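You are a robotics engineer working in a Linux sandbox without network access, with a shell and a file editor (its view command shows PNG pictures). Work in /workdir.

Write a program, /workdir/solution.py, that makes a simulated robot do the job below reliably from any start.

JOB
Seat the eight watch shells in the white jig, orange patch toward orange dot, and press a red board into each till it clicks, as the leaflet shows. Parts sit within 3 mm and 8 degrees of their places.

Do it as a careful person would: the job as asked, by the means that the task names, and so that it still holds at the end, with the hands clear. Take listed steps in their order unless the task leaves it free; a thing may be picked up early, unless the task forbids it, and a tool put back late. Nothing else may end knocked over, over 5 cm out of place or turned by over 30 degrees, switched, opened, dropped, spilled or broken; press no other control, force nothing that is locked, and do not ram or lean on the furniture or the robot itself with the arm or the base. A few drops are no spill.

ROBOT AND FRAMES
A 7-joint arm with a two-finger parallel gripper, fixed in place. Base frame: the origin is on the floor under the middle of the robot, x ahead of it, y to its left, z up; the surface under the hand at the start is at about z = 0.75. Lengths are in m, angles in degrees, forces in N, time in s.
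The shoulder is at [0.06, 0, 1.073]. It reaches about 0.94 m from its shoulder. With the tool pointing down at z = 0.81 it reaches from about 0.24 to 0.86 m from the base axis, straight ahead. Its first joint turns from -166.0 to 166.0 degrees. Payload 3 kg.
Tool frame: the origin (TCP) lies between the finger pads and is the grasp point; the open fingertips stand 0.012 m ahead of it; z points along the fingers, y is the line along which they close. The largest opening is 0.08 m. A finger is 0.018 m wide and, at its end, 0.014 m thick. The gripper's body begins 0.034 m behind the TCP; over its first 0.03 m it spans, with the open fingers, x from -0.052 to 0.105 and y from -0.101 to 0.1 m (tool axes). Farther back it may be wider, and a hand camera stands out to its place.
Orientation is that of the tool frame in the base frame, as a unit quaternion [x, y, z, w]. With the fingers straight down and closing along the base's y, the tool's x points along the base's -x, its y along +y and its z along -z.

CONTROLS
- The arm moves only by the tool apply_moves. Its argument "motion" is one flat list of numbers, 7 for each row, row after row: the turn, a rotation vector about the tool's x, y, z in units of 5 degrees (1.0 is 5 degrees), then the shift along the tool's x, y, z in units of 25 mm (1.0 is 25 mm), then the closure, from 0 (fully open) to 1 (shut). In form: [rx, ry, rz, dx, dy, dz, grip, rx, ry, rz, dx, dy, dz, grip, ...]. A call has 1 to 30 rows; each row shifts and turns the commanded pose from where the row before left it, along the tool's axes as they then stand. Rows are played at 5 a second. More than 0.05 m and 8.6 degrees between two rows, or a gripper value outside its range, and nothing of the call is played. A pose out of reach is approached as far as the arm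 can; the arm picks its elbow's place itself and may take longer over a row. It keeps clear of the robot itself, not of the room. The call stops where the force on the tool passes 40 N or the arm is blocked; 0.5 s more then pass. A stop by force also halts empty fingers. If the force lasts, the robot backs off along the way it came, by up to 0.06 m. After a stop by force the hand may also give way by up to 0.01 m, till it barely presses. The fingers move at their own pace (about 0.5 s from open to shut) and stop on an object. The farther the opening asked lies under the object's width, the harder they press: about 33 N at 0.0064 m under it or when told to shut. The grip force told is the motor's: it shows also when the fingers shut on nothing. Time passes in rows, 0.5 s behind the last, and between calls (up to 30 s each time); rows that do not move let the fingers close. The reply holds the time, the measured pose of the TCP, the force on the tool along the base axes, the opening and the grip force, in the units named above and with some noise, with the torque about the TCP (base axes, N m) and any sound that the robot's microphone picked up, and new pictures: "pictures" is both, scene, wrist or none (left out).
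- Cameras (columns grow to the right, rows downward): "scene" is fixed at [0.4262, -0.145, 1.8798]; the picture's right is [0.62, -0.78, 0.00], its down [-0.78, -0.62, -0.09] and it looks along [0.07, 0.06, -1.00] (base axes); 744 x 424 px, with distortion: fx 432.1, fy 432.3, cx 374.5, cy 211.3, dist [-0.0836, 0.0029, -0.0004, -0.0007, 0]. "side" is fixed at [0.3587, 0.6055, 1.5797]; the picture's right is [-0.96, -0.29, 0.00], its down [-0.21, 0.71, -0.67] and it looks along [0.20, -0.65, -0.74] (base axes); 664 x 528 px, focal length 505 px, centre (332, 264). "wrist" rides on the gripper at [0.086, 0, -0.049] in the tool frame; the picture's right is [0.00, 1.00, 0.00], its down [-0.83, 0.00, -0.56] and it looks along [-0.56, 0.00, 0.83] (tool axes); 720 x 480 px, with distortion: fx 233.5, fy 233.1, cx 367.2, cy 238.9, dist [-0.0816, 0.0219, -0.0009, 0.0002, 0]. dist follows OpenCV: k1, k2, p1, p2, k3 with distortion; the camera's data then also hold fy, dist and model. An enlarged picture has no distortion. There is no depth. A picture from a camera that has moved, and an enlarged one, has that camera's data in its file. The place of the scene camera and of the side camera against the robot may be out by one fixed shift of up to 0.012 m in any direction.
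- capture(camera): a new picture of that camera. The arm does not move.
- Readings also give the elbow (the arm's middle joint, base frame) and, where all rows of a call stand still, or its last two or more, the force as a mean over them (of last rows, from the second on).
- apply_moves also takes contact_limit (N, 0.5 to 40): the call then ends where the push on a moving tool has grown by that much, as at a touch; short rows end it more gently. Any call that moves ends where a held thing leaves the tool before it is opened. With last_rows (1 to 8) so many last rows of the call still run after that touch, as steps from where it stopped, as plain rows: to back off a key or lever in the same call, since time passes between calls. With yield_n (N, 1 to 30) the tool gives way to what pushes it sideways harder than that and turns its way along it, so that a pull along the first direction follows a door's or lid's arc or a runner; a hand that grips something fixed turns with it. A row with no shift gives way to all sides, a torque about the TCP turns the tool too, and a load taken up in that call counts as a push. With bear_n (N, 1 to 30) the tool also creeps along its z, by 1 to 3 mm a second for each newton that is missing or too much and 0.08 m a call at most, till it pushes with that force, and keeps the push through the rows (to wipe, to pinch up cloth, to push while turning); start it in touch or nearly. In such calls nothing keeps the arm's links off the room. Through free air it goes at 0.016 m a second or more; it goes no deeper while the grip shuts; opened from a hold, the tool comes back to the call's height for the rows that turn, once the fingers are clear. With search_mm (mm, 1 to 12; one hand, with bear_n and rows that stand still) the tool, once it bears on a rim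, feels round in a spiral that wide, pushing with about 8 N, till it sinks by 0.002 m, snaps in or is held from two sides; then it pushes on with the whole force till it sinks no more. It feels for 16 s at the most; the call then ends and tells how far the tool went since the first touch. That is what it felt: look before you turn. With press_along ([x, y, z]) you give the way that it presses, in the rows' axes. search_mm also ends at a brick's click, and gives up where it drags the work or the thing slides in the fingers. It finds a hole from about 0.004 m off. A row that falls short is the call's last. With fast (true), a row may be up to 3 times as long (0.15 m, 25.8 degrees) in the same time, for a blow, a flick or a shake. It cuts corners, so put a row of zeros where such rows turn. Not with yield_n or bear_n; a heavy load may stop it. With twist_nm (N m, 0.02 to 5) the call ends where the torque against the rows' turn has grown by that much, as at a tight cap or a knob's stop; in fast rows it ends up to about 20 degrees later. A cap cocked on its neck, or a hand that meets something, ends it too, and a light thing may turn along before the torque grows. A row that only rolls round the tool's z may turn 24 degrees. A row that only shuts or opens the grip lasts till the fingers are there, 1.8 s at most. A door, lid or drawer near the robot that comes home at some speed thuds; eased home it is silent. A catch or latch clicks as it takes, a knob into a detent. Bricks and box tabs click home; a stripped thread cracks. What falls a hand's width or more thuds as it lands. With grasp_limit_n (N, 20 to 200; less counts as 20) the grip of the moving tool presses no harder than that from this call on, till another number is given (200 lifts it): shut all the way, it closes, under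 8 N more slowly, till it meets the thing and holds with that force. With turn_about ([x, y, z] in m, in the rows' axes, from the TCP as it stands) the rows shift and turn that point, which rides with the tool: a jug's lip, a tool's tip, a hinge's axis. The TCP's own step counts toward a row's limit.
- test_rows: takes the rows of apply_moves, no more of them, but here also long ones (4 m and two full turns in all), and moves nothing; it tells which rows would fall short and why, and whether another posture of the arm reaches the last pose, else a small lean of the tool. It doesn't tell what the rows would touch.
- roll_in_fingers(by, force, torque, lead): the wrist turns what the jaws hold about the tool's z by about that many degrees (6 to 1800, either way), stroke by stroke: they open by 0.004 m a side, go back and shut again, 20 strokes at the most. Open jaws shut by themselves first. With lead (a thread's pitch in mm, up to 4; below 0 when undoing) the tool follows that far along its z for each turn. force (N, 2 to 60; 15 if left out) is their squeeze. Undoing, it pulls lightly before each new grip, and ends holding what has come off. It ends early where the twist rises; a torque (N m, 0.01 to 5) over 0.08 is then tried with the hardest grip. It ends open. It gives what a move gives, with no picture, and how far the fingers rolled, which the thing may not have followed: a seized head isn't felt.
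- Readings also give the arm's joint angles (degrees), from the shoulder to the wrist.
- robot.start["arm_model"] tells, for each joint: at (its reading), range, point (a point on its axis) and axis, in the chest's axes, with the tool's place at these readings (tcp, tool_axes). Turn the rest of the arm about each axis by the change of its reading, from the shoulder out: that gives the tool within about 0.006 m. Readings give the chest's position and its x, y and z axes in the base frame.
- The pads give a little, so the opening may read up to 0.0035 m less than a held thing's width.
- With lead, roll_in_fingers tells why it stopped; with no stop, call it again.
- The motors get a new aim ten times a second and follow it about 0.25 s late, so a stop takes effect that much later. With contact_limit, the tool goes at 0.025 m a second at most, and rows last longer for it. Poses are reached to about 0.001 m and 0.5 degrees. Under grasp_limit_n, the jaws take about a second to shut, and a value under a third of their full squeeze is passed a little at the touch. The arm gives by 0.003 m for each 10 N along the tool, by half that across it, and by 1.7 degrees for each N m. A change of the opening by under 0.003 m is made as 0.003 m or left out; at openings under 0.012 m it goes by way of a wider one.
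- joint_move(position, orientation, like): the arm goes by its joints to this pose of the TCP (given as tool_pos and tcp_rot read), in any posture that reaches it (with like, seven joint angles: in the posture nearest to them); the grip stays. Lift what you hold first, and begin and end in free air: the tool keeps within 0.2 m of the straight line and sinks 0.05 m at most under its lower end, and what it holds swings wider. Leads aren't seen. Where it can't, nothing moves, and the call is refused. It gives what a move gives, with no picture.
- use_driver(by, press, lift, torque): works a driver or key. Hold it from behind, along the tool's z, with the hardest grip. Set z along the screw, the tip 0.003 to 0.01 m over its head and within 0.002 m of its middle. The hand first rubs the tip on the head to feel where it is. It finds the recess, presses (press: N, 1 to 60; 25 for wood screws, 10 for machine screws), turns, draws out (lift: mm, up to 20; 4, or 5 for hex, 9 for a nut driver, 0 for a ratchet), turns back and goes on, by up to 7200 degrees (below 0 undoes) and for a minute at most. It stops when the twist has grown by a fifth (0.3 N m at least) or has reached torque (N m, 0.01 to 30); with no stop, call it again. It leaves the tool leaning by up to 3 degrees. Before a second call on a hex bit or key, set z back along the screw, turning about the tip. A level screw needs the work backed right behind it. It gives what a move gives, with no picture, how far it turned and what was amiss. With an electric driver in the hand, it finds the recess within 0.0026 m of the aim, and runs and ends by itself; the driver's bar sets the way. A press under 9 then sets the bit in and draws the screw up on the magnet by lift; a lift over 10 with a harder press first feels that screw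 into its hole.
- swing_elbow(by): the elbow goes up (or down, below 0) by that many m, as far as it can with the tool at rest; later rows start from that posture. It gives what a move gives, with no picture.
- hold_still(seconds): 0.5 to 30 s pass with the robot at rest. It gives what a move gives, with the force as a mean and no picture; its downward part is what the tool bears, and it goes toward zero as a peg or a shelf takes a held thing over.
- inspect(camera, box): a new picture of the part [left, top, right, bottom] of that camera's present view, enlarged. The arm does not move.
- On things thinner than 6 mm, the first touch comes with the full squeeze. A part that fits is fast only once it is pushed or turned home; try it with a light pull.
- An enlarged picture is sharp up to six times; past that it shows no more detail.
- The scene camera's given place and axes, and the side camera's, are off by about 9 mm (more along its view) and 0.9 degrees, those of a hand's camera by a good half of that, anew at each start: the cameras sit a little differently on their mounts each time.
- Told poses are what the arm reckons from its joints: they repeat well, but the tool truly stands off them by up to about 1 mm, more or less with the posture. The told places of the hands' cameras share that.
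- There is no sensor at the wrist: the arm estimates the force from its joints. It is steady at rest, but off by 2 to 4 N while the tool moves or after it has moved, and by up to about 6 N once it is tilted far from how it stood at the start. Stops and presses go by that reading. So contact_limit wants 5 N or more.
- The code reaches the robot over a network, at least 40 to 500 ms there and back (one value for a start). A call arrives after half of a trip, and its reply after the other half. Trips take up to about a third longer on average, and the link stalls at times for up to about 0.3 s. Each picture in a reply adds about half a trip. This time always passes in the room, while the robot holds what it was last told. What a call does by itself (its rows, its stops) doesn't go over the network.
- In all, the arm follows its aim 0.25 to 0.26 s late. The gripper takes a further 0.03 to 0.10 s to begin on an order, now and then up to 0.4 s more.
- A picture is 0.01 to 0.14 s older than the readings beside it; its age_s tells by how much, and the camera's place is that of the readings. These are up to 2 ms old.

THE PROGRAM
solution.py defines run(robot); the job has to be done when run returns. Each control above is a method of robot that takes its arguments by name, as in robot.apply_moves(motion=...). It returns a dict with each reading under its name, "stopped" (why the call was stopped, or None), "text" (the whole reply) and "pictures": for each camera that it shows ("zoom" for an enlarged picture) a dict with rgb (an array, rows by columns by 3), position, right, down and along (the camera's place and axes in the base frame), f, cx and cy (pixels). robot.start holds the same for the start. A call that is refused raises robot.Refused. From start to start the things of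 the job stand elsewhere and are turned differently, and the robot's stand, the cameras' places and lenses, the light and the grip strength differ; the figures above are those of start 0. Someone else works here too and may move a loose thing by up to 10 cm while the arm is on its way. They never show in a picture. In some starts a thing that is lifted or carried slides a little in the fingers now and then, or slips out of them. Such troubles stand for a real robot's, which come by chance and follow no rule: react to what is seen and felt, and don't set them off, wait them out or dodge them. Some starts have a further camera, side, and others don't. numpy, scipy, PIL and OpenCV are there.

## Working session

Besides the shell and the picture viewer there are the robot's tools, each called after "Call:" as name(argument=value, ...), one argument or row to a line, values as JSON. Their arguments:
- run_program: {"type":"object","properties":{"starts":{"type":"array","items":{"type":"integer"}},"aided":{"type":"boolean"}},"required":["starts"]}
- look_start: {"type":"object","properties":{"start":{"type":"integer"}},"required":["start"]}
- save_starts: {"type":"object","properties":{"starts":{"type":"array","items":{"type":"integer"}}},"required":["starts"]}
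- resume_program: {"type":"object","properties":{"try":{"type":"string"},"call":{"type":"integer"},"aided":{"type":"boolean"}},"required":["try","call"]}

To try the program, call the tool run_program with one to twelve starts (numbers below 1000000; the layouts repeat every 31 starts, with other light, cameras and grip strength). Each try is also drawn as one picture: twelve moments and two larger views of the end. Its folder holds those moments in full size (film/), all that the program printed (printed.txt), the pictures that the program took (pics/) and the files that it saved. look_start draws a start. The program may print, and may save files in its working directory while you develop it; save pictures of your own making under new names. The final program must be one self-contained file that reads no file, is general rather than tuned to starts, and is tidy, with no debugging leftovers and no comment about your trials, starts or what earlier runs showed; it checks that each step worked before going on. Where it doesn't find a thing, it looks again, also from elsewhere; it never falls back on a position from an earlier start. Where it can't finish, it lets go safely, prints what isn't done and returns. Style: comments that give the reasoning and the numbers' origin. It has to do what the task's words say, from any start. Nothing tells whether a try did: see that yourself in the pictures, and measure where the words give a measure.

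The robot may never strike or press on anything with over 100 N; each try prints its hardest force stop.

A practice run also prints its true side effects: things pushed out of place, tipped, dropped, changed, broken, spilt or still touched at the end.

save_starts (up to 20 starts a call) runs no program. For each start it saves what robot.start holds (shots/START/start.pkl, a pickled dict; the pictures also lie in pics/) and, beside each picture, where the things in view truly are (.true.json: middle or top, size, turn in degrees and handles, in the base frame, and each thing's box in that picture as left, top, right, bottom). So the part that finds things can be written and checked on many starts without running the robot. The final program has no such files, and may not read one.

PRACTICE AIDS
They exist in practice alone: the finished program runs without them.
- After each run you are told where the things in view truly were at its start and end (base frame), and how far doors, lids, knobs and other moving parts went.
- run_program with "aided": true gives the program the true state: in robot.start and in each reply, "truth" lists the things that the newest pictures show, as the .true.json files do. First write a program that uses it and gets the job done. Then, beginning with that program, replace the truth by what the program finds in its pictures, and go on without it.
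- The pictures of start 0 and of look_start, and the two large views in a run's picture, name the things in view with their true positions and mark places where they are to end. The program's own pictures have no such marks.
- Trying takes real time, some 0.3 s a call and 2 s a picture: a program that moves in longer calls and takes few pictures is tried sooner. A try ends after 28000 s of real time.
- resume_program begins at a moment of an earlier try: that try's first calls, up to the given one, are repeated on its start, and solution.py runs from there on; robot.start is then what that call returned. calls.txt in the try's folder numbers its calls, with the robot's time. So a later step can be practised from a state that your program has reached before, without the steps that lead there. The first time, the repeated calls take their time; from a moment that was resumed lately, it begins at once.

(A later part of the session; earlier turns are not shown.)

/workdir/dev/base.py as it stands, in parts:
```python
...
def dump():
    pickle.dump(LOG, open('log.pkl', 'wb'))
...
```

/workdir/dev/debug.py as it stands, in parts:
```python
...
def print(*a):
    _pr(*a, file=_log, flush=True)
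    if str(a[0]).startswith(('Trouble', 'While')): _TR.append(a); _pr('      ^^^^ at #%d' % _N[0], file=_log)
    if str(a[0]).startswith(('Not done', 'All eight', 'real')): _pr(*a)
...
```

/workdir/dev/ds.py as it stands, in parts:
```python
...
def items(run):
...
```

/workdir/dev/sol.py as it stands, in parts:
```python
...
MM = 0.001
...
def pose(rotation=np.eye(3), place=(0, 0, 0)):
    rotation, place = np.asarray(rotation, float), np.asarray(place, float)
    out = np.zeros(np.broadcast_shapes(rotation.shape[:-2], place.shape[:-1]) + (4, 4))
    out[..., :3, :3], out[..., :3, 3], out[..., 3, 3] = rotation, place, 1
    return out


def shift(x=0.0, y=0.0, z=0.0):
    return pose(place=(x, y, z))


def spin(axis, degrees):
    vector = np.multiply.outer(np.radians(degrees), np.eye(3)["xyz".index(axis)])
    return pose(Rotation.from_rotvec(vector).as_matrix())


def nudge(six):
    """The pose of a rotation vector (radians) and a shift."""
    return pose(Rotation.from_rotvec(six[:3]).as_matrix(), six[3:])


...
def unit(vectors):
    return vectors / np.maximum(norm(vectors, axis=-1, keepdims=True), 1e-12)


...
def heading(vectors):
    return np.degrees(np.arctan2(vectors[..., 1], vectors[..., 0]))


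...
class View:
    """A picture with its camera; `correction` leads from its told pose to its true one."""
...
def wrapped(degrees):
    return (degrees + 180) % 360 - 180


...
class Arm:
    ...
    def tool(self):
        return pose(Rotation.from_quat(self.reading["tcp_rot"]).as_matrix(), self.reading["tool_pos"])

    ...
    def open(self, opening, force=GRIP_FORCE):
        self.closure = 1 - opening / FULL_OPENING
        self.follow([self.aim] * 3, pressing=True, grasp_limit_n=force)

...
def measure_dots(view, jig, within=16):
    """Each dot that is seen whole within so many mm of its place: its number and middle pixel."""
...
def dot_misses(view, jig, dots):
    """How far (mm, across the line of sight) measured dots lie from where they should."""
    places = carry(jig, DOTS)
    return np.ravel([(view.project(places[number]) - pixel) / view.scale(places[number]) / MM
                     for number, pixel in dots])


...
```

View /tmp/m.png

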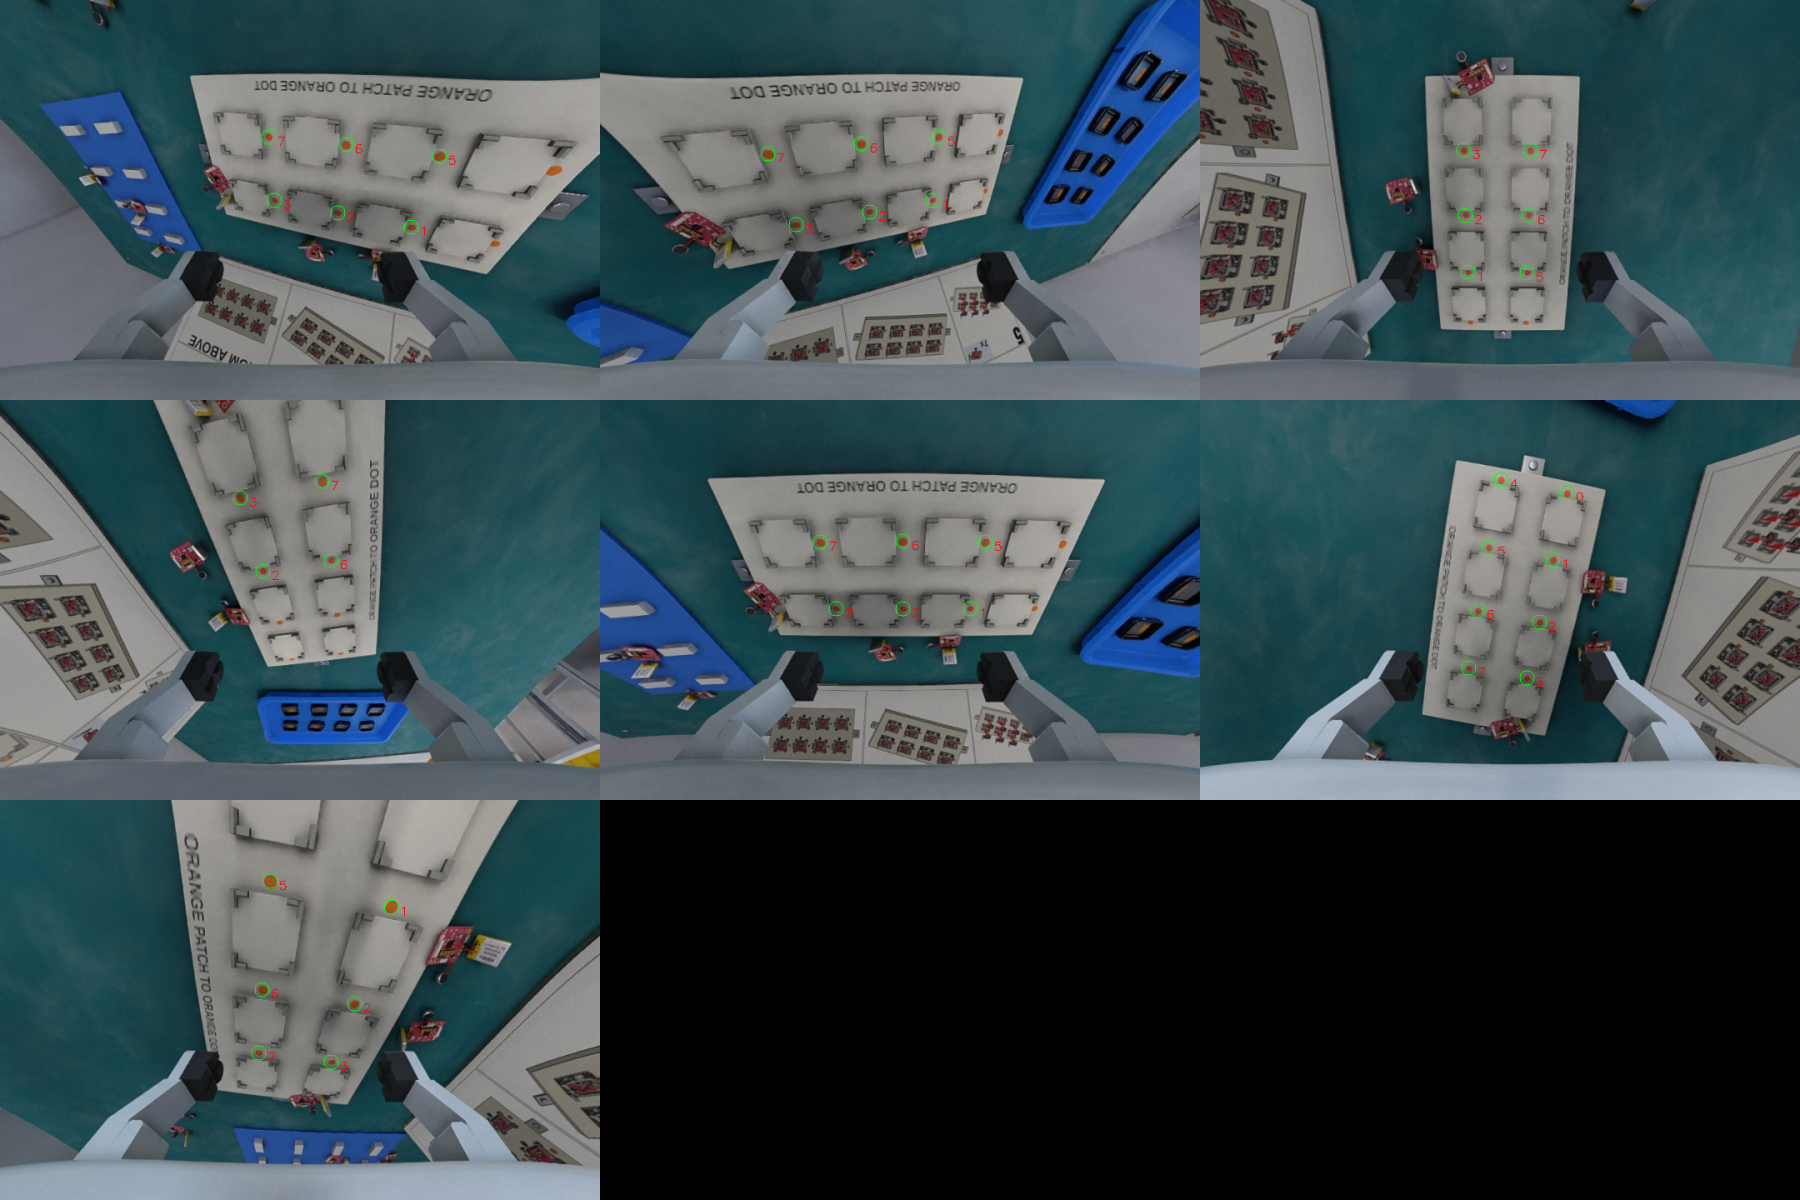

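```bash
cd /workdir && cat shots/1002/pics/000_wrist.true.json | head -c 1500; echo; cat shots/1002/pics/000_wrist.json; cat > dev/chk1002b.py <<'E'
import sys,json,pickle,glob
sys.path.insert(0,'/workdir/dev')
from sol import *
import sol
np.set_printoptions(suppress=True, linewidth=200, precision=2)
def load(p,corr=np.eye(4)):
    d=json.load(open(p[:-4]+'.json')); d['rgb']=cv2.imread(p)[...,::-1]; v=View(d,corr); v.name=p.split('/')[-1]; v.age=d.get('age_s'); return v
run=sys.argv[1]
S=pickle.load(open(run+'/survey1.pkl','rb'))
fs=sorted(glob.glob(run+'/pics/*_wrist.png'),key=lambda p:int(p.split('/')[-1].split('_')[0]))[1:int(sys.argv[2])]
views=[load(f,S['corr']) for f in fs]
jig=S['jig']
sights=[(v,measure_dots(v,jig)) for v in views]
sights=[(v,d) for v,d in sights if len(d)>=2]
def unpack(x): return nudge(np.r_[np.radians(x[:3]), x[3:6] * MM]), jig @ shift(*x[6:9] * MM) @ spin("z", x[9])
def misses(x,w):
    c,f=unpack(x)
    for v,_ in sights: v.pose=v.told@c
    return np.concatenate([dot_misses(v,f,d) for v,d in sights]+[[w*(f[2,3]-0.762)/MM]])
for w in (0,30):
    r=least_squares(misses,np.zeros(10),loss='soft_l1',f_scale=0.3,args=(w,))
    c,f=unpack(r.x); print('w',w,r.x[:6],f[:3,3]/MM,heading(f[:3,0]),r.cost)
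    misses(r.x,w)
    for v,d in sights:
        m=dot_misses(v,f,d).reshape(-1,2)
        s=''
        if len(d)>=4:
            P=v.pose.copy()
            def g(x):
                v.pose=P@nudge(np.r_[np.radians(x[:3]),x[3:]*MM]); return dot_misses(v,f,d)
            q=least_squares(g,np.zeros(6)); s='own %s rms %.2f'%(q.x,np.sqrt(np.mean(q.fun**2))); v.pose=P
        print('  ',v.name,v.age,len(d),m.mean(0),m.std(0),s)
E
python3 dev/chk1002b.py runs/058_start1002 22
```

```text
{"time_s": 0.0, "things": [{"name": "bare watch shell", "centre": [0.533, 0.548, 0.759], "size": [0.039, 0.033, 0.009], "yaw": -95.0, "tilt": 0, "foot_top_z": [0.754, 0.763], "box": [698, 122, 746, 152]}, {"name": "bare watch shell", "centre": [0.516, 0.476, 0.759], "size": [0.039, 0.033, 0.009], "yaw": -102.0, "tilt": 0, "foot_top_z": [0.754, 0.763], "box": [656, 110, 706, 143]}, {"name": "bare watch shell", "centre": [0.587, 0.536, 0.759], "size": [0.039, 0.033, 0.009], "yaw": 67.0, "tilt": 0, "foot_top_z": [0.754, 0.763], "box": [661, 163, 703, 190]}, {"name": "bare watch shell", "centre": [0.571, 0.464, 0.759], "size": [0.039, 0.033, 0.009], "yaw": -105.0, "tilt": 0, "foot_top_z": [0.754, 0.763], "box": [624, 154, 662, 179]}, {"name": "bare watch shell", "centre": [0.642, 0.524, 0.759], "size": [0.039, 0.033, 0.009], "yaw": -114.0, "tilt": 0, "foot_top_z": [0.754, 0.763], "box": [632, 196, 664, 218]}, {"name": "bare watch shell", "centre": [0.626, 0.451, 0.759], "size": [0.039, 0.033, 0.009], "yaw": 81.0, "tilt": 0, "foot_top_z": [0.754, 0.763], "box": [598, 188, 630, 209]}, {"name": "bare watch shell", "centre": [0.697, 0.511, 0.759], "size": [0.039, 0.033, 0.009], "yaw": -104.0, "tilt": 0, "foot_top_z": [0.754, 0.763], "box": [607, 224, 636, 243]}, {"name": "bare watch shell", "centre":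 [0.68, 0.439, 0.759], "size": [0.039, 0.033, 0.009], "yaw": -93.0, "tilt": 0, "foot_top_z": [0.754, 0.763], "box": [576, 217, 605, 235]}, {"name": "red watch board", "centre": [0.732, -0
{"position": [0.4666, 0.0291, 1.104], "right": [-0.0045, 1.0, -0.0082], "down": [0.8229, 0.0084, 0.5681], "along": [0.5681, -0.0042, -0.8229], "f": 233.5, "cx": 367.2, "cy": 238.9, "fy": 233.1, "dist": [-0.0816, 0.0219, -0.0009, 0.0002, 0], "model": "radial", "age_s": 0.05}w 0 [0.4  0.17 0.43 2.36 4.05 3.94] [610.39 152.87 758.8 ] -89.89206397382347 8.39239947003083
   003_wrist.png 0.047 2 [0.21 0.92] [0.05 0.05] 
   006_wrist.png 0.051 6 [-0.47 -0.26] [0.36 0.23] own [ 0.05 -0.51 -0.04  1.49 -0.19  0.85] rms 0.03
   009_wrist.png 0.024 6 [-0.32  0.56] [0.17 0.22] own [-0.2  -0.2   0.14  0.27  0.    0.26] rms 0.02
   012_wrist.png 0.046 6 [0.12 1.19] [0.24 0.12] own [-0.47 -0.15  0.16  0.71 -0.6   0.73] rms 0.03
   015_wrist.png 0.036 4 [0.12 0.61] [0.16 0.21] own [-0.6  -0.12  0.23  0.25 -1.32 -0.3 ] rms 0.04
   018_wrist.png 0.026 6 [-0.25  0.31] [0.29 0.16] own [ 0.01 -0.41  0.03  1.15  0.24  0.79] rms 0.03
   020_wrist.png 0.039 8 [-0.01 -0.43] [0.21 0.24] own [ 0.28 -0.64 -0.27  2.47  0.76 -0.27] rms 0.02
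   023_wrist.png 0.05 6 [ 0.17 -0.15] [0.26 0.25] own [-0.1  -0.87 -0.31  2.54 -0.5   0.5 ] rms 0.02
   027_wrist.png 0.028 5 [-0.01 -0.37] [0.13 0.1 ] own [-0.1  -0.19 -0.03  1.51 -0.92 -1.04] rms 0.06
   138_wrist.png 0.045 2 [ 0.38 -0.37] [0.24 0.21] 
   147_wrist.png 0.038 2 [ 0.14 -0.46] [0.24 0.2 ] 
   157_wrist.png 0.027 2 [ 0.15 -0.42] [0.24 0.22] 
   165_wrist.png 0.024 2 [ 0.13 -0.34] [0.26 0.22] 
   174_wrist.png 0.027 2 [ 0.28 -0.25] [0.29 0.21] 
   198_wrist.png 0.038 2 [1.37 0.19] [0.04 0.03] 
   253_wrist.png 0.052 2 [ 0.06 -0.06] [0.26 0.16] 
   266_wrist.png 0.045 2 [-0.16 -0.14] [0.37 0.18] 
w 30 [0.41 0.14 0.51 2.54 5.6  1.63] [610.31 152.82 762.  ] -89.96004306556831 11.072654112073941
   003_wrist.png 0.047 2 [0.2  0.79] [0.05 0.  ] 
   006_wrist.png 0.051 6 [-1.53 -0.23] [0.25 0.19] own [ 0.06 -0.52 -0.07  0.36 -0.06  0.59] rms 0.03
   009_wrist.png 0.024 6 [0.43 0.7 ] [0.15 0.22] own [-0.22 -0.2   0.12  1.12  0.07  0.01] rms 0.02
   012_wrist.png 0.046 6 [0.13 0.21] [0.2  0.21] own [-0.47 -0.12  0.15  0.66 -1.68 -0.12] rms 0.03
   015_wrist.png 0.036 4 [0.05 0.68] [0.14 0.23] own [-0.6  -0.13  0.2   0.25 -1.13 -0.68] rms 0.04
   018_wrist.png 0.026 6 [-0.39  0.46] [0.2  0.11] own [ 0.   -0.42  0.01  1.04  0.42  0.4 ] rms 0.03
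   020_wrist.png 0.039 8 [-0.1  -1.46] [0.24 0.44] own [ 0.28 -0.62 -0.28  2.26 -0.25 -1.1 ] rms 0.02
   023_wrist.png 0.05 6 [0.  0.1] [0.21 0.24] own [-0.1  -0.87 -0.34  2.37 -0.23  0.18] rms 0.02
   027_wrist.png 0.028 5 [-0.09 -0.24] [0.18 0.12] own [-0.1  -0.2  -0.06  1.48 -0.72 -1.41] rms 0.06
   138_wrist.png 0.045 2 [ 0.31 -0.39] [0.13 0.19] 
   147_wrist.png 0.038 2 [ 0.07 -0.46] [0.13 0.19] 
   157_wrist.png 0.027 2 [ 0.09 -0.4 ] [0.13 0.21] 
   165_wrist.png 0.024 2 [ 0.11 -0.32] [0.16 0.21] 
   174_wrist.png 0.027 2 [ 0.27 -0.2 ] [0.18 0.2 ] 
   198_wrist.png 0.038 2 [1.42 0.27] [0.07 0.04] 
   253_wrist.png 0.052 2 [-0.02 -0.06] [0.14 0.15] 
   266_wrist.png 0.045 2 [-0.22 -0.1 ] [0.26 0.17] 
```

```bash
cd /workdir && cat > dev/chkcal.py <<'E'
import sys,json,pickle,glob,re,ast
sys.path.insert(0,'/workdir/dev')
from sol import *
import sol
np.set_printoptions(suppress=True, linewidth=200, precision=2)
def load(p,corr=np.eye(4)):
    d=json.load(open(p[:-4]+'.json')); d['rgb']=cv2.imread(p)[...,::-1]; v=View(d,corr); v.name=p.split('/')[-1]; v.age=d.get('age_s'); return v
st=pickle.load(open('shots/1002/start.pkl','rb'))
T=lambda p,q: pose(Rotation.from_quat(q).as_matrix(),p)
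mount=inv(T(st['tool_pos'],st['tcp_rot']))@View(st['pictures']['wrist']).told
AM=st['arm_model']
def readings(run):
    out=[];last=None
    for l in open(run+'/readings.txt'):
        L=[ast.literal_eval(x) for x in re.findall(r'\[[^\]]*\]',l)]
        if len(L)>=4: last=(T(L[0],L[1]),np.array(L[3]))
        if ' capture ' in l and last: out.append(last)
    return out
def gather(run,n):
    S=pickle.load(open(run+'/survey1.pkl','rb'))
    fs=sorted(glob.glob(run+'/pics/*_wrist.png'),key=lambda p:int(p.split('/')[-1].split('_')[0]))[1:n]
    R=readings(run); out=[]
    for f in fs:
        v=load(f,S['corr']); v.tool=v.told@inv(mount)
        t,v.q=min(R,key=lambda r:norm((r[0]-v.tool)[:3]))
        out.append((v,measure_dots(v,S['jig']))); v.rgb=v.fingers=None
    return S['jig'],out
if __name__=='__main__':
    print(AM, st['chest position'])
E
python3 dev/chkcal.py
```

```text
{'at': [3.07, -8.59, 0.37, 130.99, -0.4, 57.28, 3.49], 'range': [[-164.0, 164.0], [-99.0, 99.0], [-164.0, 164.0], [6.0, 174.0], [-164.0, 164.0], [-33.0, 179.0], [-209.0, 119.0]], 'point': [[0.06, 0.0, 0.0], [0.06, 0.0, 0.0], [0.0129, -0.0025, 0.3125], [0.0943, 0.0024, 0.3248], [0.4621, 0.0244, 0.1887], [0.4621, 0.0244, 0.1887], [0.5505, 0.0293, 0.0822]], 'axis': [[0.0, 0.0, 1.0], [-0.0536, 0.9986, 0.0], [-0.1492, -0.008, 0.9888], [-0.06, 0.9982, -0.001], [0.8428, 0.0502, -0.5358], [-0.0637, 0.9979, -0.0068], [0.006, -0.0064, -1.0]], 'slides': [False, False, False, False, False, False, False], 'tcp': [0.5511, 0.0286, -0.0178], 'tool_axes': [[-1.0, -0.0028, -0.006], [-0.0028, 1.0, -0.0064], [0.006, -0.0064, -1.0]]} [-0.0, 0.0, 1.0731]
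```

```bash
cd /workdir && cat > dev/chkcal2.py <<'E'
from chkcal import *
CH=np.array([0,0,1.0731])
def fk(q):
    M=np.eye(4)
    for a,p,ax,qq in zip(AM['at'],AM['point'],AM['axis'],q):
        p=np.array(p)+CH
        M=M@shift(*p)@nudge([*(np.radians(qq-a)*unit(np.array(ax))),0,0,0])@shift(*-p)
    return M
def fit(jig,sights,model,w=0,show=False):
    n={'A':0,'B':3,'C':5,'D':2}[model]
    def unpack(x):
        f=jig @ shift(*x[6:9] * MM) @ spin("z", x[9])
        if model=='D': f=f@nudge([*np.radians(x[10:12]),0,0,0,0])
        return nudge(np.r_[np.radians(x[:3]), x[3:6] * MM]), f
    def setp(x,sights):
        c,f=unpack(x)
        for v,_ in sights:
            E=np.eye(4)
            if model=='B': p=v.tool[:3,3]; E=shift(*p)@nudge([*np.radians(x[10:13]),0,0,0])@shift(*-p)
            if model=='C': E=fk(v.q+np.r_[0,x[10:15],0])@inv(fk(v.q))
            v.pose=E@v.told@c
        return f
    def misses(x):
        f=setp(x,sights)
        return np.concatenate([dot_misses(v,f,d) for v,d in sights]+[[w*(f[2,3]-0.762)/MM],x*0.01])
    r=least_squares(misses,np.zeros(10+n),loss='soft_l1',f_scale=0.3)
    f=setp(r.x,sights); print(model,'w',w,r.x[:6],f[:3,3]/MM,'%.2f'%heading(f[:3,0]),r.x[10:],'rms %.3f'%np.sqrt(np.mean(r.fun**2)))
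    if show:
        for v,d in sights:
            m=dot_misses(v,f,d).reshape(-1,2); print('  ',v.name,v.age,len(d),m.mean(0),m.std(0),v.q)
    return r.x
if __name__=='__main__':
  for run in sys.argv[1:]:
    print(run)
    jig,s=gather(run,22); s=[x for x in s if len(x[1])>=2]
    for m in 'ABDC': fit(jig,s,m,show=m=='C' and len(sys.argv)==2)
E
cd /workdir && PYTHONPATH=dev python3 dev/chkcal2.py runs/058_start1002; PYTHONPATH=dev python3 dev/chkcal2.py runs/058_start1030 runs/058_start1000 runs/055_start435 runs/055_start434
```

```text
Traceback (most recent call last):
  File "/workdir/dev/chkcal2.py", line 1, in <module>
    from chkcal import *
  File "/workdir/dev/chkcal.py", line 3, in <module>
    from sol import *
  File "/workdir/dev/sol.py", line 27, in <module>
    import cv2
ModuleNotFoundError: No module named 'cv2'
Traceback (most recent call last):
  File "/workdir/dev/chkcal2.py", line 1, in <module>
    from chkcal import *
  File "/workdir/dev/chkcal.py", line 3, in <module>
    from sol import *
  File "/workdir/dev/sol.py", line 27, in <module>
    import cv2
ModuleNotFoundError: No module named 'cv2'
```

```bash
cd /workdir && python3 dev/chkcal2.py runs/058_start1002; python3 dev/chkcal2.py runs/058_start1030 runs/058_start1000 runs/055_start435 runs/055_start434
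```

```text
runs/058_start1002
A w 0 [0.4  0.17 0.43 2.36 4.05 3.94] [610.39 152.87 758.8 ] -89.89 [] rms 0.474
B w 0 [ 0.03  0.04 -0.24  2.67  2.89  4.01] [609.4  153.96 758.71] -90.18 [ 0.68  0.5  -0.88] rms 0.292
D w 0 [0.41 0.16 0.46 2.4  4.03 3.95] [610.36 152.86 758.84] -89.90 [0.21 0.14] rms 0.473
C w 0 [-0.09 -0.24 -0.03  3.4   4.39  1.83] [609.3  153.27 761.67] -89.92 [ 0.08 -0.01 -0.22  0.56  0.5 ] rms 0.132
   003_wrist.png 0.047 2 [ 0.08 -0.11] [0.03 0.03] [ -0.4   2.5  -3.2 128.2   0.3  49.1  -0.2]
   006_wrist.png 0.051 6 [-0.2  -0.09] [0.17 0.09] [ 17.3  22.3   1.5 119.3 -24.7  47.1  36.3]
   009_wrist.png 0.024 6 [-0.19  0.05] [0.05 0.04] [ -7.7  20.4  20.1 126.7  20.2  32.5  -6.8]
   012_wrist.png 0.046 6 [-0.05  0.02] [0.06 0.05] [  7.   22.3  14.6 116.5 -35.2  56.6 -46.1]
   015_wrist.png 0.036 4 [0.15 0.06] [0.11 0.13] [ -5.5  18.6  20.6 124.1 -10.6  39.1 -58.5]
   018_wrist.png 0.026 6 [0.22 0.16] [0.1  0.05] [  7.2  19.9   7.7 124.6  -3.9  35.9  16.9]
   020_wrist.png 0.039 8 [-0.09 -0.03] [0.06 0.08] [  2.8  18.8   7.3 122.9  33.8  44.2  63.2]
   023_wrist.png 0.05 6 [ 0.11 -0.1 ] [0.08 0.06] [ 20.1  24.8  -4.9 124.3   4.4  31.1  91.2]
   027_wrist.png 0.028 5 [0.01 0.1 ] [0.09 0.1 ] [ 19.5 -14.6  -0.9 127.4  -0.4  67.1  17.8]
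   138_wrist.png 0.045 2 [ 0.25 -0.01] [0.04 0.03] [  9.5  37.1  17.4 104.1 -15.8  41.6 -54.7]
   147_wrist.png 0.038 2 [ 0.02 -0.06] [0.04 0.03] [  9.   37.1  17.8 104.4 -15.8  41.  -55.5]
   157_wrist.png 0.027 2 [ 0.03 -0.04] [0.04 0.04] [  8.6  37.2  18.1 104.1 -15.4  41.3 -55.5]
   165_wrist.png 0.024 2 [ 0.03 -0.01] [0.02 0.03] [  8.2  37.5  18.5 103.7 -14.9  42.1 -55.9]
   174_wrist.png 0.027 2 [0.16 0.1 ] [0.   0.03] [  7.7  37.6  19.1 103.6 -14.7  42.3 -56.7]
   198_wrist.png 0.038 2 [ 0.03 -0.11] [0.05 0.01] [ -4.6 -26.5  16.3 137.3   7.8  68.4   6.4]
   253_wrist.png 0.052 2 [-0.05 -0.17] [0.12 0.01] [ 22.8  35.7   3.  104.5  -2.6  40.  -63.5]
   266_wrist.png 0.045 2 [-0.25  0.05] [0.04 0.01] [ 14.2  36.3  12.  104.5  -9.2  40.3 -59.9]
runs/058_start1030
A w 0 [-0.02 -0.01 -0.46 -5.68  0.03  7.67] [610.25 153.75 761.84] -89.87 [] rms 0.121
B w 0 [-0.05 -0.01 -0.34 -5.65 -0.13  7.74] [610.17 153.6  761.76] -89.83 [-0.09  0.04  0.14] rms 0.107
D w 0 [-0.02 -0.01 -0.46 -5.68  0.03  7.67] [610.25 153.75 761.84] -89.87 [-0.02  0.  ] rms 0.120
C w 0 [-0.05  0.03 -0.4  -5.74  0.16  7.49] [610.17 153.38 762.41] -89.88 [-0.05 -0.02  0.02 -0.06  0.05] rms 0.102
runs/058_start1000
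A w 0 [ 0.02  0.17 -0.2   2.28  7.84 -9.04] [659.84  53.23 761.93] -90.00 [] rms 0.826
B w 0 [ 0.11  0.14 -0.17  2.38  8.19 -9.15] [660.01  53.24 762.13] -89.99 [ 0.   -0.1   0.05] rms 0.814
D w 0 [ 0.02  0.17 -0.2   2.28  7.84 -9.04] [659.84  53.23 761.93] -90.00 [-0.01 -0.01] rms 0.820
C w 0 [ 0.07  0.16 -0.19  2.3   7.95 -9.01] [660.47  53.37 761.92] -90.01 [ 0.07  0.   -0.11  0.01  0.  ] rms 0.807
runs/055_start435
A w 0 [ 0.07  0.34 -0.26  3.15  1.4  -0.68] [610.67  53.5  762.73] -90.00 [] rms 0.123
B w 0 [ 0.07  0.25 -0.03  3.48  1.4  -0.62] [610.66  53.36 762.68] -89.91 [-0.09 -0.01  0.33] rms 0.089
D w 0 [ 0.07  0.34 -0.25  3.15  1.39 -0.68] [610.65  53.48 762.73] -90.00 [0.13 0.07] rms 0.119
C w 0 [ 0.09  0.37 -0.2   3.1   1.34 -0.6 ] [610.74  52.27 762.3 ] -90.07 [ 0.04 -0.1  -0.   -0.09 -0.03] rms 0.092
runs/055_start434
A w 0 [-0.4   0.48  0.08  0.24  0.25  5.09] [609.48 -47.37 762.06] -90.03 [] rms 0.136
B w 0 [-0.31  0.41  0.34  0.48  0.56  5.05] [609.63 -47.55 762.1 ] -89.99 [-0.11 -0.08  0.3 ] rms 0.104
D w 0 [-0.4   0.48  0.08  0.24  0.25  5.1 ] [609.48 -47.37 762.06] -90.03 [-0.07  0.  ] rms 0.134
C w 0 [-0.38  0.48  0.15  0.28  0.24  5.14] [609.44 -48.66 761.7 ] -90.14 [ 0.06 -0.1  -0.03 -0.07 -0.01] rms 0.113
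```

```bash
cd /workdir && cat > dev/chkcal3.py <<'E'
from chkcal import *
import os
runs=sorted(d for d in glob.glob('runs/0*') if os.path.exists(d+'/readings.txt') and os.path.exists(d+'/survey1.pkl') and os.path.exists(d+'/pics/001_scene.png') and 'calibrate' in open(d+'/log.txt').read())
seen={}
for r in runs: seen[r.split('_')[1]]=r
print(len(runs),len(seen))
out={}
for r in seen.values():
    try: out[r]=gather(r,24)
    except Exception as e: print(r,e)
pickle.dump(out,open('/tmp/cal.pkl','wb'))
E
time python3 dev/chkcal3.py
```

```text
34 34
real	0m20.726s
user	0m18.712s
sys	0m1.606s
```

```bash
cd /workdir && cat > dev/chkcal4.py <<'E'
from chkcal2 import *
D=pickle.load(open('/tmp/cal.pkl','rb'))
def jac(v):
    J=[]
    for i in range(7):
        e=np.zeros(7); e[i]=0.01
        E=fk(v.q+e)@inv(fk(v.q)); J.append((E-np.eye(4))/0.01)
    v.J=np.array(J)
def fit2(jig,sights,wj,wz=1):
    def setp(x,sights):
        c=nudge(np.r_[np.radians(x[:3]), x[3:6] * MM]); f=jig @ shift(*x[6:9] * MM) @ spin("z", x[9])
        for v,_ in sights: v.pose=(np.eye(4)+np.tensordot(np.r_[0,x[10:15],0],v.J,1))@v.told@c
        return f
    def misses(x):
        f=setp(x,sights)
        return np.concatenate([dot_misses(v,f,d) for v,d in sights]+[[wz*(f[2,3]-0.762)/MM],x[:10]*0.01,x[10:]*wj])
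    r=least_squares(misses,np.zeros(15),loss='soft_l1',f_scale=0.3)
    return r,setp
tot={}
for run,(jig,s) in D.items():
    for v,_ in s: jac(v)
    low=[i for i,(v,d) in enumerate(s) if v.tool[2,3]<0.92]
    cal=[s[i] for i in low[:7]]; test=[s[i] for i in low[7:] if len(s[i][1])>=2]
    line_=run[5:]
    for wj in (100,1,0.5,0.2):
        r,setp=fit2(jig,cal,wj); f=setp(r.x,test)
        e=np.array([norm(dot_misses(v,f,d).reshape(-1,2).mean(0)) for v,d in test]); e=e[e<4]
        if len(e)==0: continue
        line_+=' | z %.1f yaw %5.2f t %.2f'%(f[2,3]/MM,wrapped(heading(f[:3,0])*8)/8,np.sqrt(np.mean(e**2)))
        tot.setdefault(wj,[]).append((f[2,3]/MM-762,wrapped(heading(f[:3,0])*8)/8,np.sqrt(np.mean(e**2))))
        if wj==0.5: xs=r.x[10:]
    print(line_,xs)
for k,v in tot.items(): print(k,np.sqrt(np.mean(np.square(v),0)),np.median(abs(np.array(v)),0))
E
time python3 dev/chkcal4.py
```

```text
045_start1 | z 761.8 yaw  0.08 t 0.26 | z 762.0 yaw  0.14 t 0.26 | z 762.0 yaw  0.14 t 0.27 | z 762.0 yaw  0.15 t 0.27 [-0.05  0.07  0.01 -0.02  0.01]
045_start2 | z 762.1 yaw  0.10 t 0.21 | z 762.0 yaw  0.04 t 0.25 | z 762.0 yaw  0.04 t 0.26 | z 762.0 yaw  0.05 t 0.28 [-0.01 -0.09  0.06  0.02 -0.02]
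045_start3 | z 762.3 yaw  0.16 t 0.43 | z 762.0 yaw  0.31 t 0.60 | z 762.0 yaw  0.31 t 0.61 | z 762.0 yaw  0.31 t 0.61 [ 0.11  0.06 -0.09 -0.09  0.03]
045_start4 | z 761.9 yaw -0.12 t 0.20 | z 762.0 yaw -0.09 t 0.20 | z 762.0 yaw -0.07 t 0.22 | z 762.0 yaw -0.05 t 0.27 [-0.08 -0.02  0.14 -0.03  0.01]
046_start5 [-0.08 -0.02  0.14 -0.03  0.01]
046_start6 [-0.08 -0.02  0.14 -0.03  0.01]
046_start7 [-0.08 -0.02  0.14 -0.03  0.01]
046_start8 [-0.08 -0.02  0.14 -0.03  0.01]
048_start413 | z 761.8 yaw  0.07 t 0.26 | z 761.9 yaw  0.06 t 0.27 | z 761.9 yaw  0.06 t 0.32 | z 761.9 yaw  0.06 t 0.37 [-0.13 -0.14  0.18 -0.04 -0.05]
048_start420 | z 762.0 yaw -0.05 t 0.18 | z 762.1 yaw -0.02 t 0.15 | z 762.1 yaw -0.07 t 0.27 | z 762.1 yaw -0.14 t 0.53 [ 0.28 -0.11 -0.34 -0.02  0.12]
055_start425 | z 762.3 yaw -0.07 t 0.28 | z 762.0 yaw -0.13 t 0.32 | z 762.0 yaw -0.12 t 0.33 | z 762.0 yaw -0.12 t 0.33 [ 0.03 -0.01  0.11  0.06  0.03]
055_start426 | z 761.9 yaw -0.07 t 0.37 | z 761.9 yaw  0.24 t 0.34 | z 762.0 yaw  0.28 t 0.38 | z 762.0 yaw  0.30 t 0.42 [-0.1   0.11  0.15 -0.19  0.01]
055_start427 | z 762.0 yaw -0.05 t 0.41 | z 762.0 yaw  0.27 t 0.21 | z 762.0 yaw  0.28 t 0.21 | z 762.0 yaw  0.29 t 0.22 [ 0.09  0.13 -0.03 -0.17  0.14]
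055_start428 | z 762.1 yaw  0.07 t 0.35 | z 762.0 yaw -0.06 t 0.68 | z 762.0 yaw -0.05 t 0.83 | z 762.0 yaw -0.05 t 0.91 [ 0.13  0.17 -0.28  0.17 -0.05]
055_start429 | z 762.1 yaw -0.23 t 0.65 | z 762.0 yaw -0.04 t 0.35 | z 762.0 yaw -0.04 t 0.35 | z 762.0 yaw -0.03 t 0.35 [ 0.09  0.01 -0.08 -0.1   0.07]
055_start430 | z 762.1 yaw -0.04 t 0.15 | z 762.0 yaw -0.01 t 0.20 | z 762.0 yaw -0.01 t 0.22 | z 762.0 yaw -0.01 t 0.22 [ 0.   -0.03  0.07  0.01  0.05]
055_start431 | z 762.3 yaw  0.02 t 0.25 | z 762.0 yaw  0.23 t 0.29 | z 762.0 yaw  0.24 t 0.34 | z 762.0 yaw  0.23 t 0.37 [-0.06  0.01 -0.08 -0.15 -0.06]
055_start432 | z 762.3 yaw -0.21 t 0.50 | z 761.9 yaw  0.05 t 0.21 | z 761.9 yaw  0.07 t 0.23 | z 761.9 yaw  0.08 t 0.25 [ 0.04  0.13  0.13 -0.12  0.04]
055_start433 | z 761.9 yaw -0.03 t 0.22 | z 762.1 yaw -0.27 t 0.44 | z 762.1 yaw -0.29 t 0.46 | z 762.1 yaw -0.29 t 0.46 [-0.08 -0.06  0.07  0.14  0.  ]
055_start434 | z 762.1 yaw -0.28 t 0.46 | z 762.0 yaw -0.33 t 0.39 | z 762.0 yaw -0.34 t 0.39 | z 762.0 yaw -0.34 t 0.39 [ 0.05 -0.15 -0.08  0.01 -0.02]
055_start435 | z 762.6 yaw -0.25 t 0.69 | z 762.1 yaw -0.15 t 0.41 | z 762.1 yaw -0.15 t 0.40 | z 762.1 yaw -0.15 t 0.40 [ 0.06 -0.05 -0.   -0.06 -0.03]
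055_start436 | z 762.2 yaw -0.11 t 0.24 | z 762.0 yaw -0.13 t 0.34 | z 762.0 yaw -0.14 t 0.40 | z 762.0 yaw -0.15 t 0.44 [ 0.11 -0.09 -0.21  0.04 -0.07]
058_start1000 | z 762.0 yaw  0.03 t 0.30 | z 762.0 yaw  0.16 t 0.25 | z 762.0 yaw  0.16 t 0.24 | z 762.0 yaw  0.16 t 0.23 [ 0.04  0.15 -0.06 -0.06  0.01]
058_start1002 | z 759.2 yaw  0.93 t 1.85 | z 762.0 yaw  0.15 t 0.32 | z 762.0 yaw  0.14 t 0.31 | z 762.0 yaw  0.15 t 0.30 [-0.12  0.13 -0.    0.59  0.45]
058_start1013 | z 762.2 yaw  0.10 t 0.40 | z 762.1 yaw  0.15 t 0.44 | z 762.1 yaw  0.16 t 0.44 | z 762.1 yaw  0.16 t 0.45 [ 0.07  0.09 -0.08 -0.    0.01]
058_start1021 | z 761.9 yaw  0.19 t 0.30 | z 762.0 yaw  0.32 t 0.54 | z 762.0 yaw  0.34 t 0.56 | z 762.0 yaw  0.35 t 0.57 [-0.04 -0.04  0.06 -0.08  0.03]
058_start1022 | z 762.2 yaw -0.25 t 0.33 | z 762.0 yaw -0.06 t 0.36 | z 762.0 yaw -0.04 t 0.39 | z 762.0 yaw -0.04 t 0.40 [-0.06  0.16  0.13 -0.12 -0.1 ]
058_start1023 | z 762.2 yaw  0.13 t 0.35 | z 762.0 yaw  0.24 t 0.57 | z 762.0 yaw  0.26 t 0.58 | z 762.0 yaw  0.26 t 0.57 [ 0.12 -0.01 -0.12 -0.04  0.01]
058_start1026 | z 762.0 yaw -0.12 t 0.20 | z 762.0 yaw  0.04 t 0.27 | z 762.0 yaw  0.04 t 0.28 | z 762.0 yaw  0.04 t 0.29 [ 0.1  -0.07 -0.14 -0.07  0.09]
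058_start1029 | z 762.2 yaw -0.10 t 0.22 | z 762.0 yaw  0.14 t 0.30 | z 762.0 yaw  0.16 t 0.32 | z 762.0 yaw  0.18 t 0.34 [-0.03  0.01  0.03 -0.14 -0.06]
058_start1030 | z 761.8 yaw -0.00 t 0.41 | z 762.1 yaw  0.10 t 0.46 | z 762.1 yaw  0.08 t 0.59 | z 762.1 yaw  0.06 t 0.70 [ 0.17 -0.02 -0.32 -0.07  0.05]
058_start1032 | z 762.1 yaw  0.11 t 0.27 | z 762.0 yaw -0.01 t 0.30 | z 762.0 yaw -0.07 t 0.34 | z 761.9 yaw -0.14 t 0.40 [ 0.19 -0.02 -0.11  0.09  0.12]
058_start1037 | z 762.4 yaw  0.12 t 0.29 | z 762.1 yaw  0.42 t 0.60 | z 762.1 yaw  0.44 t 0.62 | z 762.1 yaw  0.45 t 0.62 [ 0.02  0.14  0.01 -0.14 -0.02]
058_start1038 | z 762.2 yaw  0.01 t 0.19 | z 762.0 yaw -0.18 t 0.32 | z 762.0 yaw -0.19 t 0.34 | z 762.0 yaw -0.19 t 0.34 [-0.01 -0.02  0.04  0.1  -0.01]
100 [0.55 0.21 0.48] [0.16 0.1  0.29]
1 [0.05 0.18 0.38] [0.02 0.14 0.32]
0.5 [0.04 0.19 0.41] [0.02 0.14 0.34]
0.2 [0.04 0.2  0.44] [0.02 0.15 0.38]
real	0m45.069s
user	0m44.370s
sys	0m0.065s
```

```bash
cd /workdir && python3 - <<'E'
s=open('dev/chkcal4.py').read()
s=s.replace("    line_=run[5:]\n","""    line_=run[5:]
    if len(test)<6: continue
    test.sort(key=lambda t:(inv(jig)@t[0].tool)[0,3]); cal+= [test[0],test[-1]]; test=test[1:-1]
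""").replace("(100,1,0.5,0.2)","(100,4,2,1)").replace("wj==0.5","wj==2")
open('dev/chkcal5.py','w').write(s)
E
python3 dev/chkcal5.py
```

```text
045_start1 | z 761.8 yaw  0.08 t 0.29 | z 761.9 yaw  0.10 t 0.28 | z 761.9 yaw  0.12 t 0.29 | z 762.0 yaw  0.14 t 0.29 [-0.02  0.05 -0.02 -0.01  0.01]
045_start2 | z 762.2 yaw  0.08 t 0.08 | z 762.0 yaw  0.05 t 0.09 | z 762.0 yaw  0.03 t 0.10 | z 762.0 yaw  0.02 t 0.11 [ 0.   -0.05  0.02  0.   -0.04]
048_start413 | z 761.8 yaw  0.06 t 0.28 | z 761.9 yaw  0.04 t 0.26 | z 761.9 yaw  0.02 t 0.25 | z 761.9 yaw  0.00 t 0.26 [-0.02 -0.05  0.01  0.   -0.01]
048_start420 | z 762.0 yaw -0.00 t 0.15 | z 762.0 yaw -0.01 t 0.15 | z 762.1 yaw -0.02 t 0.16 | z 762.1 yaw -0.02 t 0.18 [ 0.08 -0.04 -0.06 -0.02  0.06]
055_start425 | z 762.4 yaw  0.00 t 0.21 | z 762.0 yaw -0.00 t 0.21 | z 762.0 yaw -0.01 t 0.22 | z 762.0 yaw -0.01 t 0.22 [ 0.06 -0.03  0.05 -0.    0.02]
055_start426 | z 761.9 yaw  0.03 t 0.30 | z 762.0 yaw  0.11 t 0.29 | z 762.0 yaw  0.15 t 0.30 | z 762.0 yaw  0.18 t 0.30 [-0.01  0.05 -0.02 -0.12 -0.  ]
055_start427 | z 761.9 yaw  0.09 t 0.24 | z 762.0 yaw  0.16 t 0.22 | z 762.0 yaw  0.20 t 0.21 | z 762.0 yaw  0.23 t 0.21 [ 0.04  0.12  0.03 -0.14  0.11]
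055_start428 | z 762.1 yaw  0.07 t 0.29 | z 762.1 yaw  0.05 t 0.28 | z 762.1 yaw  0.05 t 0.29 | z 762.1 yaw  0.05 t 0.30 [-0.06  0.05  0.07  0.03 -0.02]
055_start429 | z 762.0 yaw -0.03 t 0.32 | z 762.0 yaw -0.02 t 0.27 | z 762.0 yaw -0.01 t 0.26 | z 762.0 yaw -0.01 t 0.26 [ 0.03  0.01  0.03 -0.09  0.05]
055_start431 | z 762.3 yaw  0.04 t 0.23 | z 762.0 yaw  0.08 t 0.19 | z 762.0 yaw  0.12 t 0.18 | z 762.0 yaw  0.17 t 0.17 [-0.    0.04  0.   -0.07 -0.07]
055_start432 | z 762.3 yaw -0.08 t 0.33 | z 762.0 yaw -0.02 t 0.19 | z 762.0 yaw  0.02 t 0.16 | z 762.0 yaw  0.04 t 0.15 [ 0.07  0.05  0.02 -0.09  0.02]
055_start433 | z 761.9 yaw  0.01 t 0.22 | z 762.0 yaw -0.02 t 0.21 | z 762.0 yaw -0.05 t 0.23 | z 762.1 yaw -0.07 t 0.25 [-0.04 -0.04  0.04  0.04  0.02]
055_start434 | z 762.1 yaw -0.16 t 0.34 | z 762.0 yaw -0.16 t 0.28 | z 762.0 yaw -0.19 t 0.27 | z 762.0 yaw -0.22 t 0.27 [ 0.01 -0.1   0.02 -0.06 -0.  ]
055_start435 | z 762.6 yaw -0.06 t 0.38 | z 762.2 yaw -0.02 t 0.25 | z 762.1 yaw -0.02 t 0.25 | z 762.1 yaw -0.03 t 0.25 [ 0.05 -0.06  0.03 -0.11 -0.02]
055_start436 | z 762.2 yaw -0.01 t 0.14 | z 762.1 yaw -0.02 t 0.15 | z 762.1 yaw -0.03 t 0.15 | z 762.1 yaw -0.03 t 0.15 [ 0.01 -0.05 -0.02 -0.03 -0.04]
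058_start1000 | z 762.0 yaw -0.04 t 0.18 | z 762.0 yaw  0.02 t 0.20 | z 762.0 yaw  0.06 t 0.21 | z 762.0 yaw  0.09 t 0.21 [ 0.02  0.12 -0.05 -0.03 -0.01]
058_start1002 | z 759.0 yaw  0.58 t 0.87 | z 761.9 yaw  0.15 t 0.26 | z 762.0 yaw  0.16 t 0.24 | z 762.0 yaw  0.16 t 0.23 [-0.06  0.08 -0.07  0.56  0.47]
058_start1021 | z 761.9 yaw  0.09 t 0.19 | z 762.1 yaw  0.08 t 0.22 | z 762.1 yaw  0.07 t 0.23 | z 762.1 yaw  0.06 t 0.24 [-0.01 -0.   -0.04  0.03  0.02]
058_start1022 | z 762.3 yaw -0.13 t 0.16 | z 762.1 yaw -0.09 t 0.25 | z 762.1 yaw -0.07 t 0.30 | z 762.1 yaw -0.07 t 0.34 [-0.    0.06  0.02 -0.11 -0.08]
058_start1023 | z 762.2 yaw  0.07 t 0.22 | z 762.0 yaw  0.03 t 0.20 | z 762.0 yaw  0.01 t 0.18 | z 762.0 yaw  0.00 t 0.18 [ 0.08 -0.02 -0.05  0.06 -0.01]
058_start1026 | z 762.0 yaw -0.07 t 0.14 | z 762.0 yaw -0.06 t 0.13 | z 762.0 yaw -0.06 t 0.13 | z 762.0 yaw -0.06 t 0.15 [ 0.03 -0.05 -0.06 -0.03  0.03]
058_start1029 | z 762.2 yaw -0.03 t 0.19 | z 762.1 yaw  0.01 t 0.15 | z 762.0 yaw  0.03 t 0.15 | z 762.0 yaw  0.05 t 0.16 [-0.03  0.03  0.05 -0.07 -0.03]
058_start1030 | z 761.8 yaw  0.08 t 0.19 | z 762.1 yaw  0.14 t 0.17 | z 762.1 yaw  0.16 t 0.17 | z 762.1 yaw  0.17 t 0.17 [-0.03  0.03  0.04 -0.07  0.05]
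058_start1032 | z 762.1 yaw  0.04 t 0.17 | z 762.0 yaw  0.06 t 0.20 | z 762.0 yaw  0.07 t 0.20 | z 762.0 yaw  0.08 t 0.21 [0.06 0.04 0.03 0.06 0.08]
058_start1037 | z 762.4 yaw  0.05 t 0.20 | z 762.2 yaw  0.10 t 0.18 | z 762.2 yaw  0.17 t 0.16 | z 762.2 yaw  0.21 t 0.16 [ 0.02  0.13 -0.01 -0.03 -0.03]
058_start1038 | z 762.2 yaw -0.05 t 0.20 | z 762.1 yaw -0.09 t 0.24 | z 762.0 yaw -0.12 t 0.26 | z 762.1 yaw -0.13 t 0.27 [ 0.01 -0.02  0.04  0.07 -0.  ]
100 [0.62 0.13 0.29] [0.18 0.06 0.22]
4 [0.08 0.08 0.22] [0.04 0.05 0.21]
2 [0.07 0.1  0.22] [0.04 0.06 0.21]
1 [0.07 0.11 0.23] [0.04 0.06 0.22]
```

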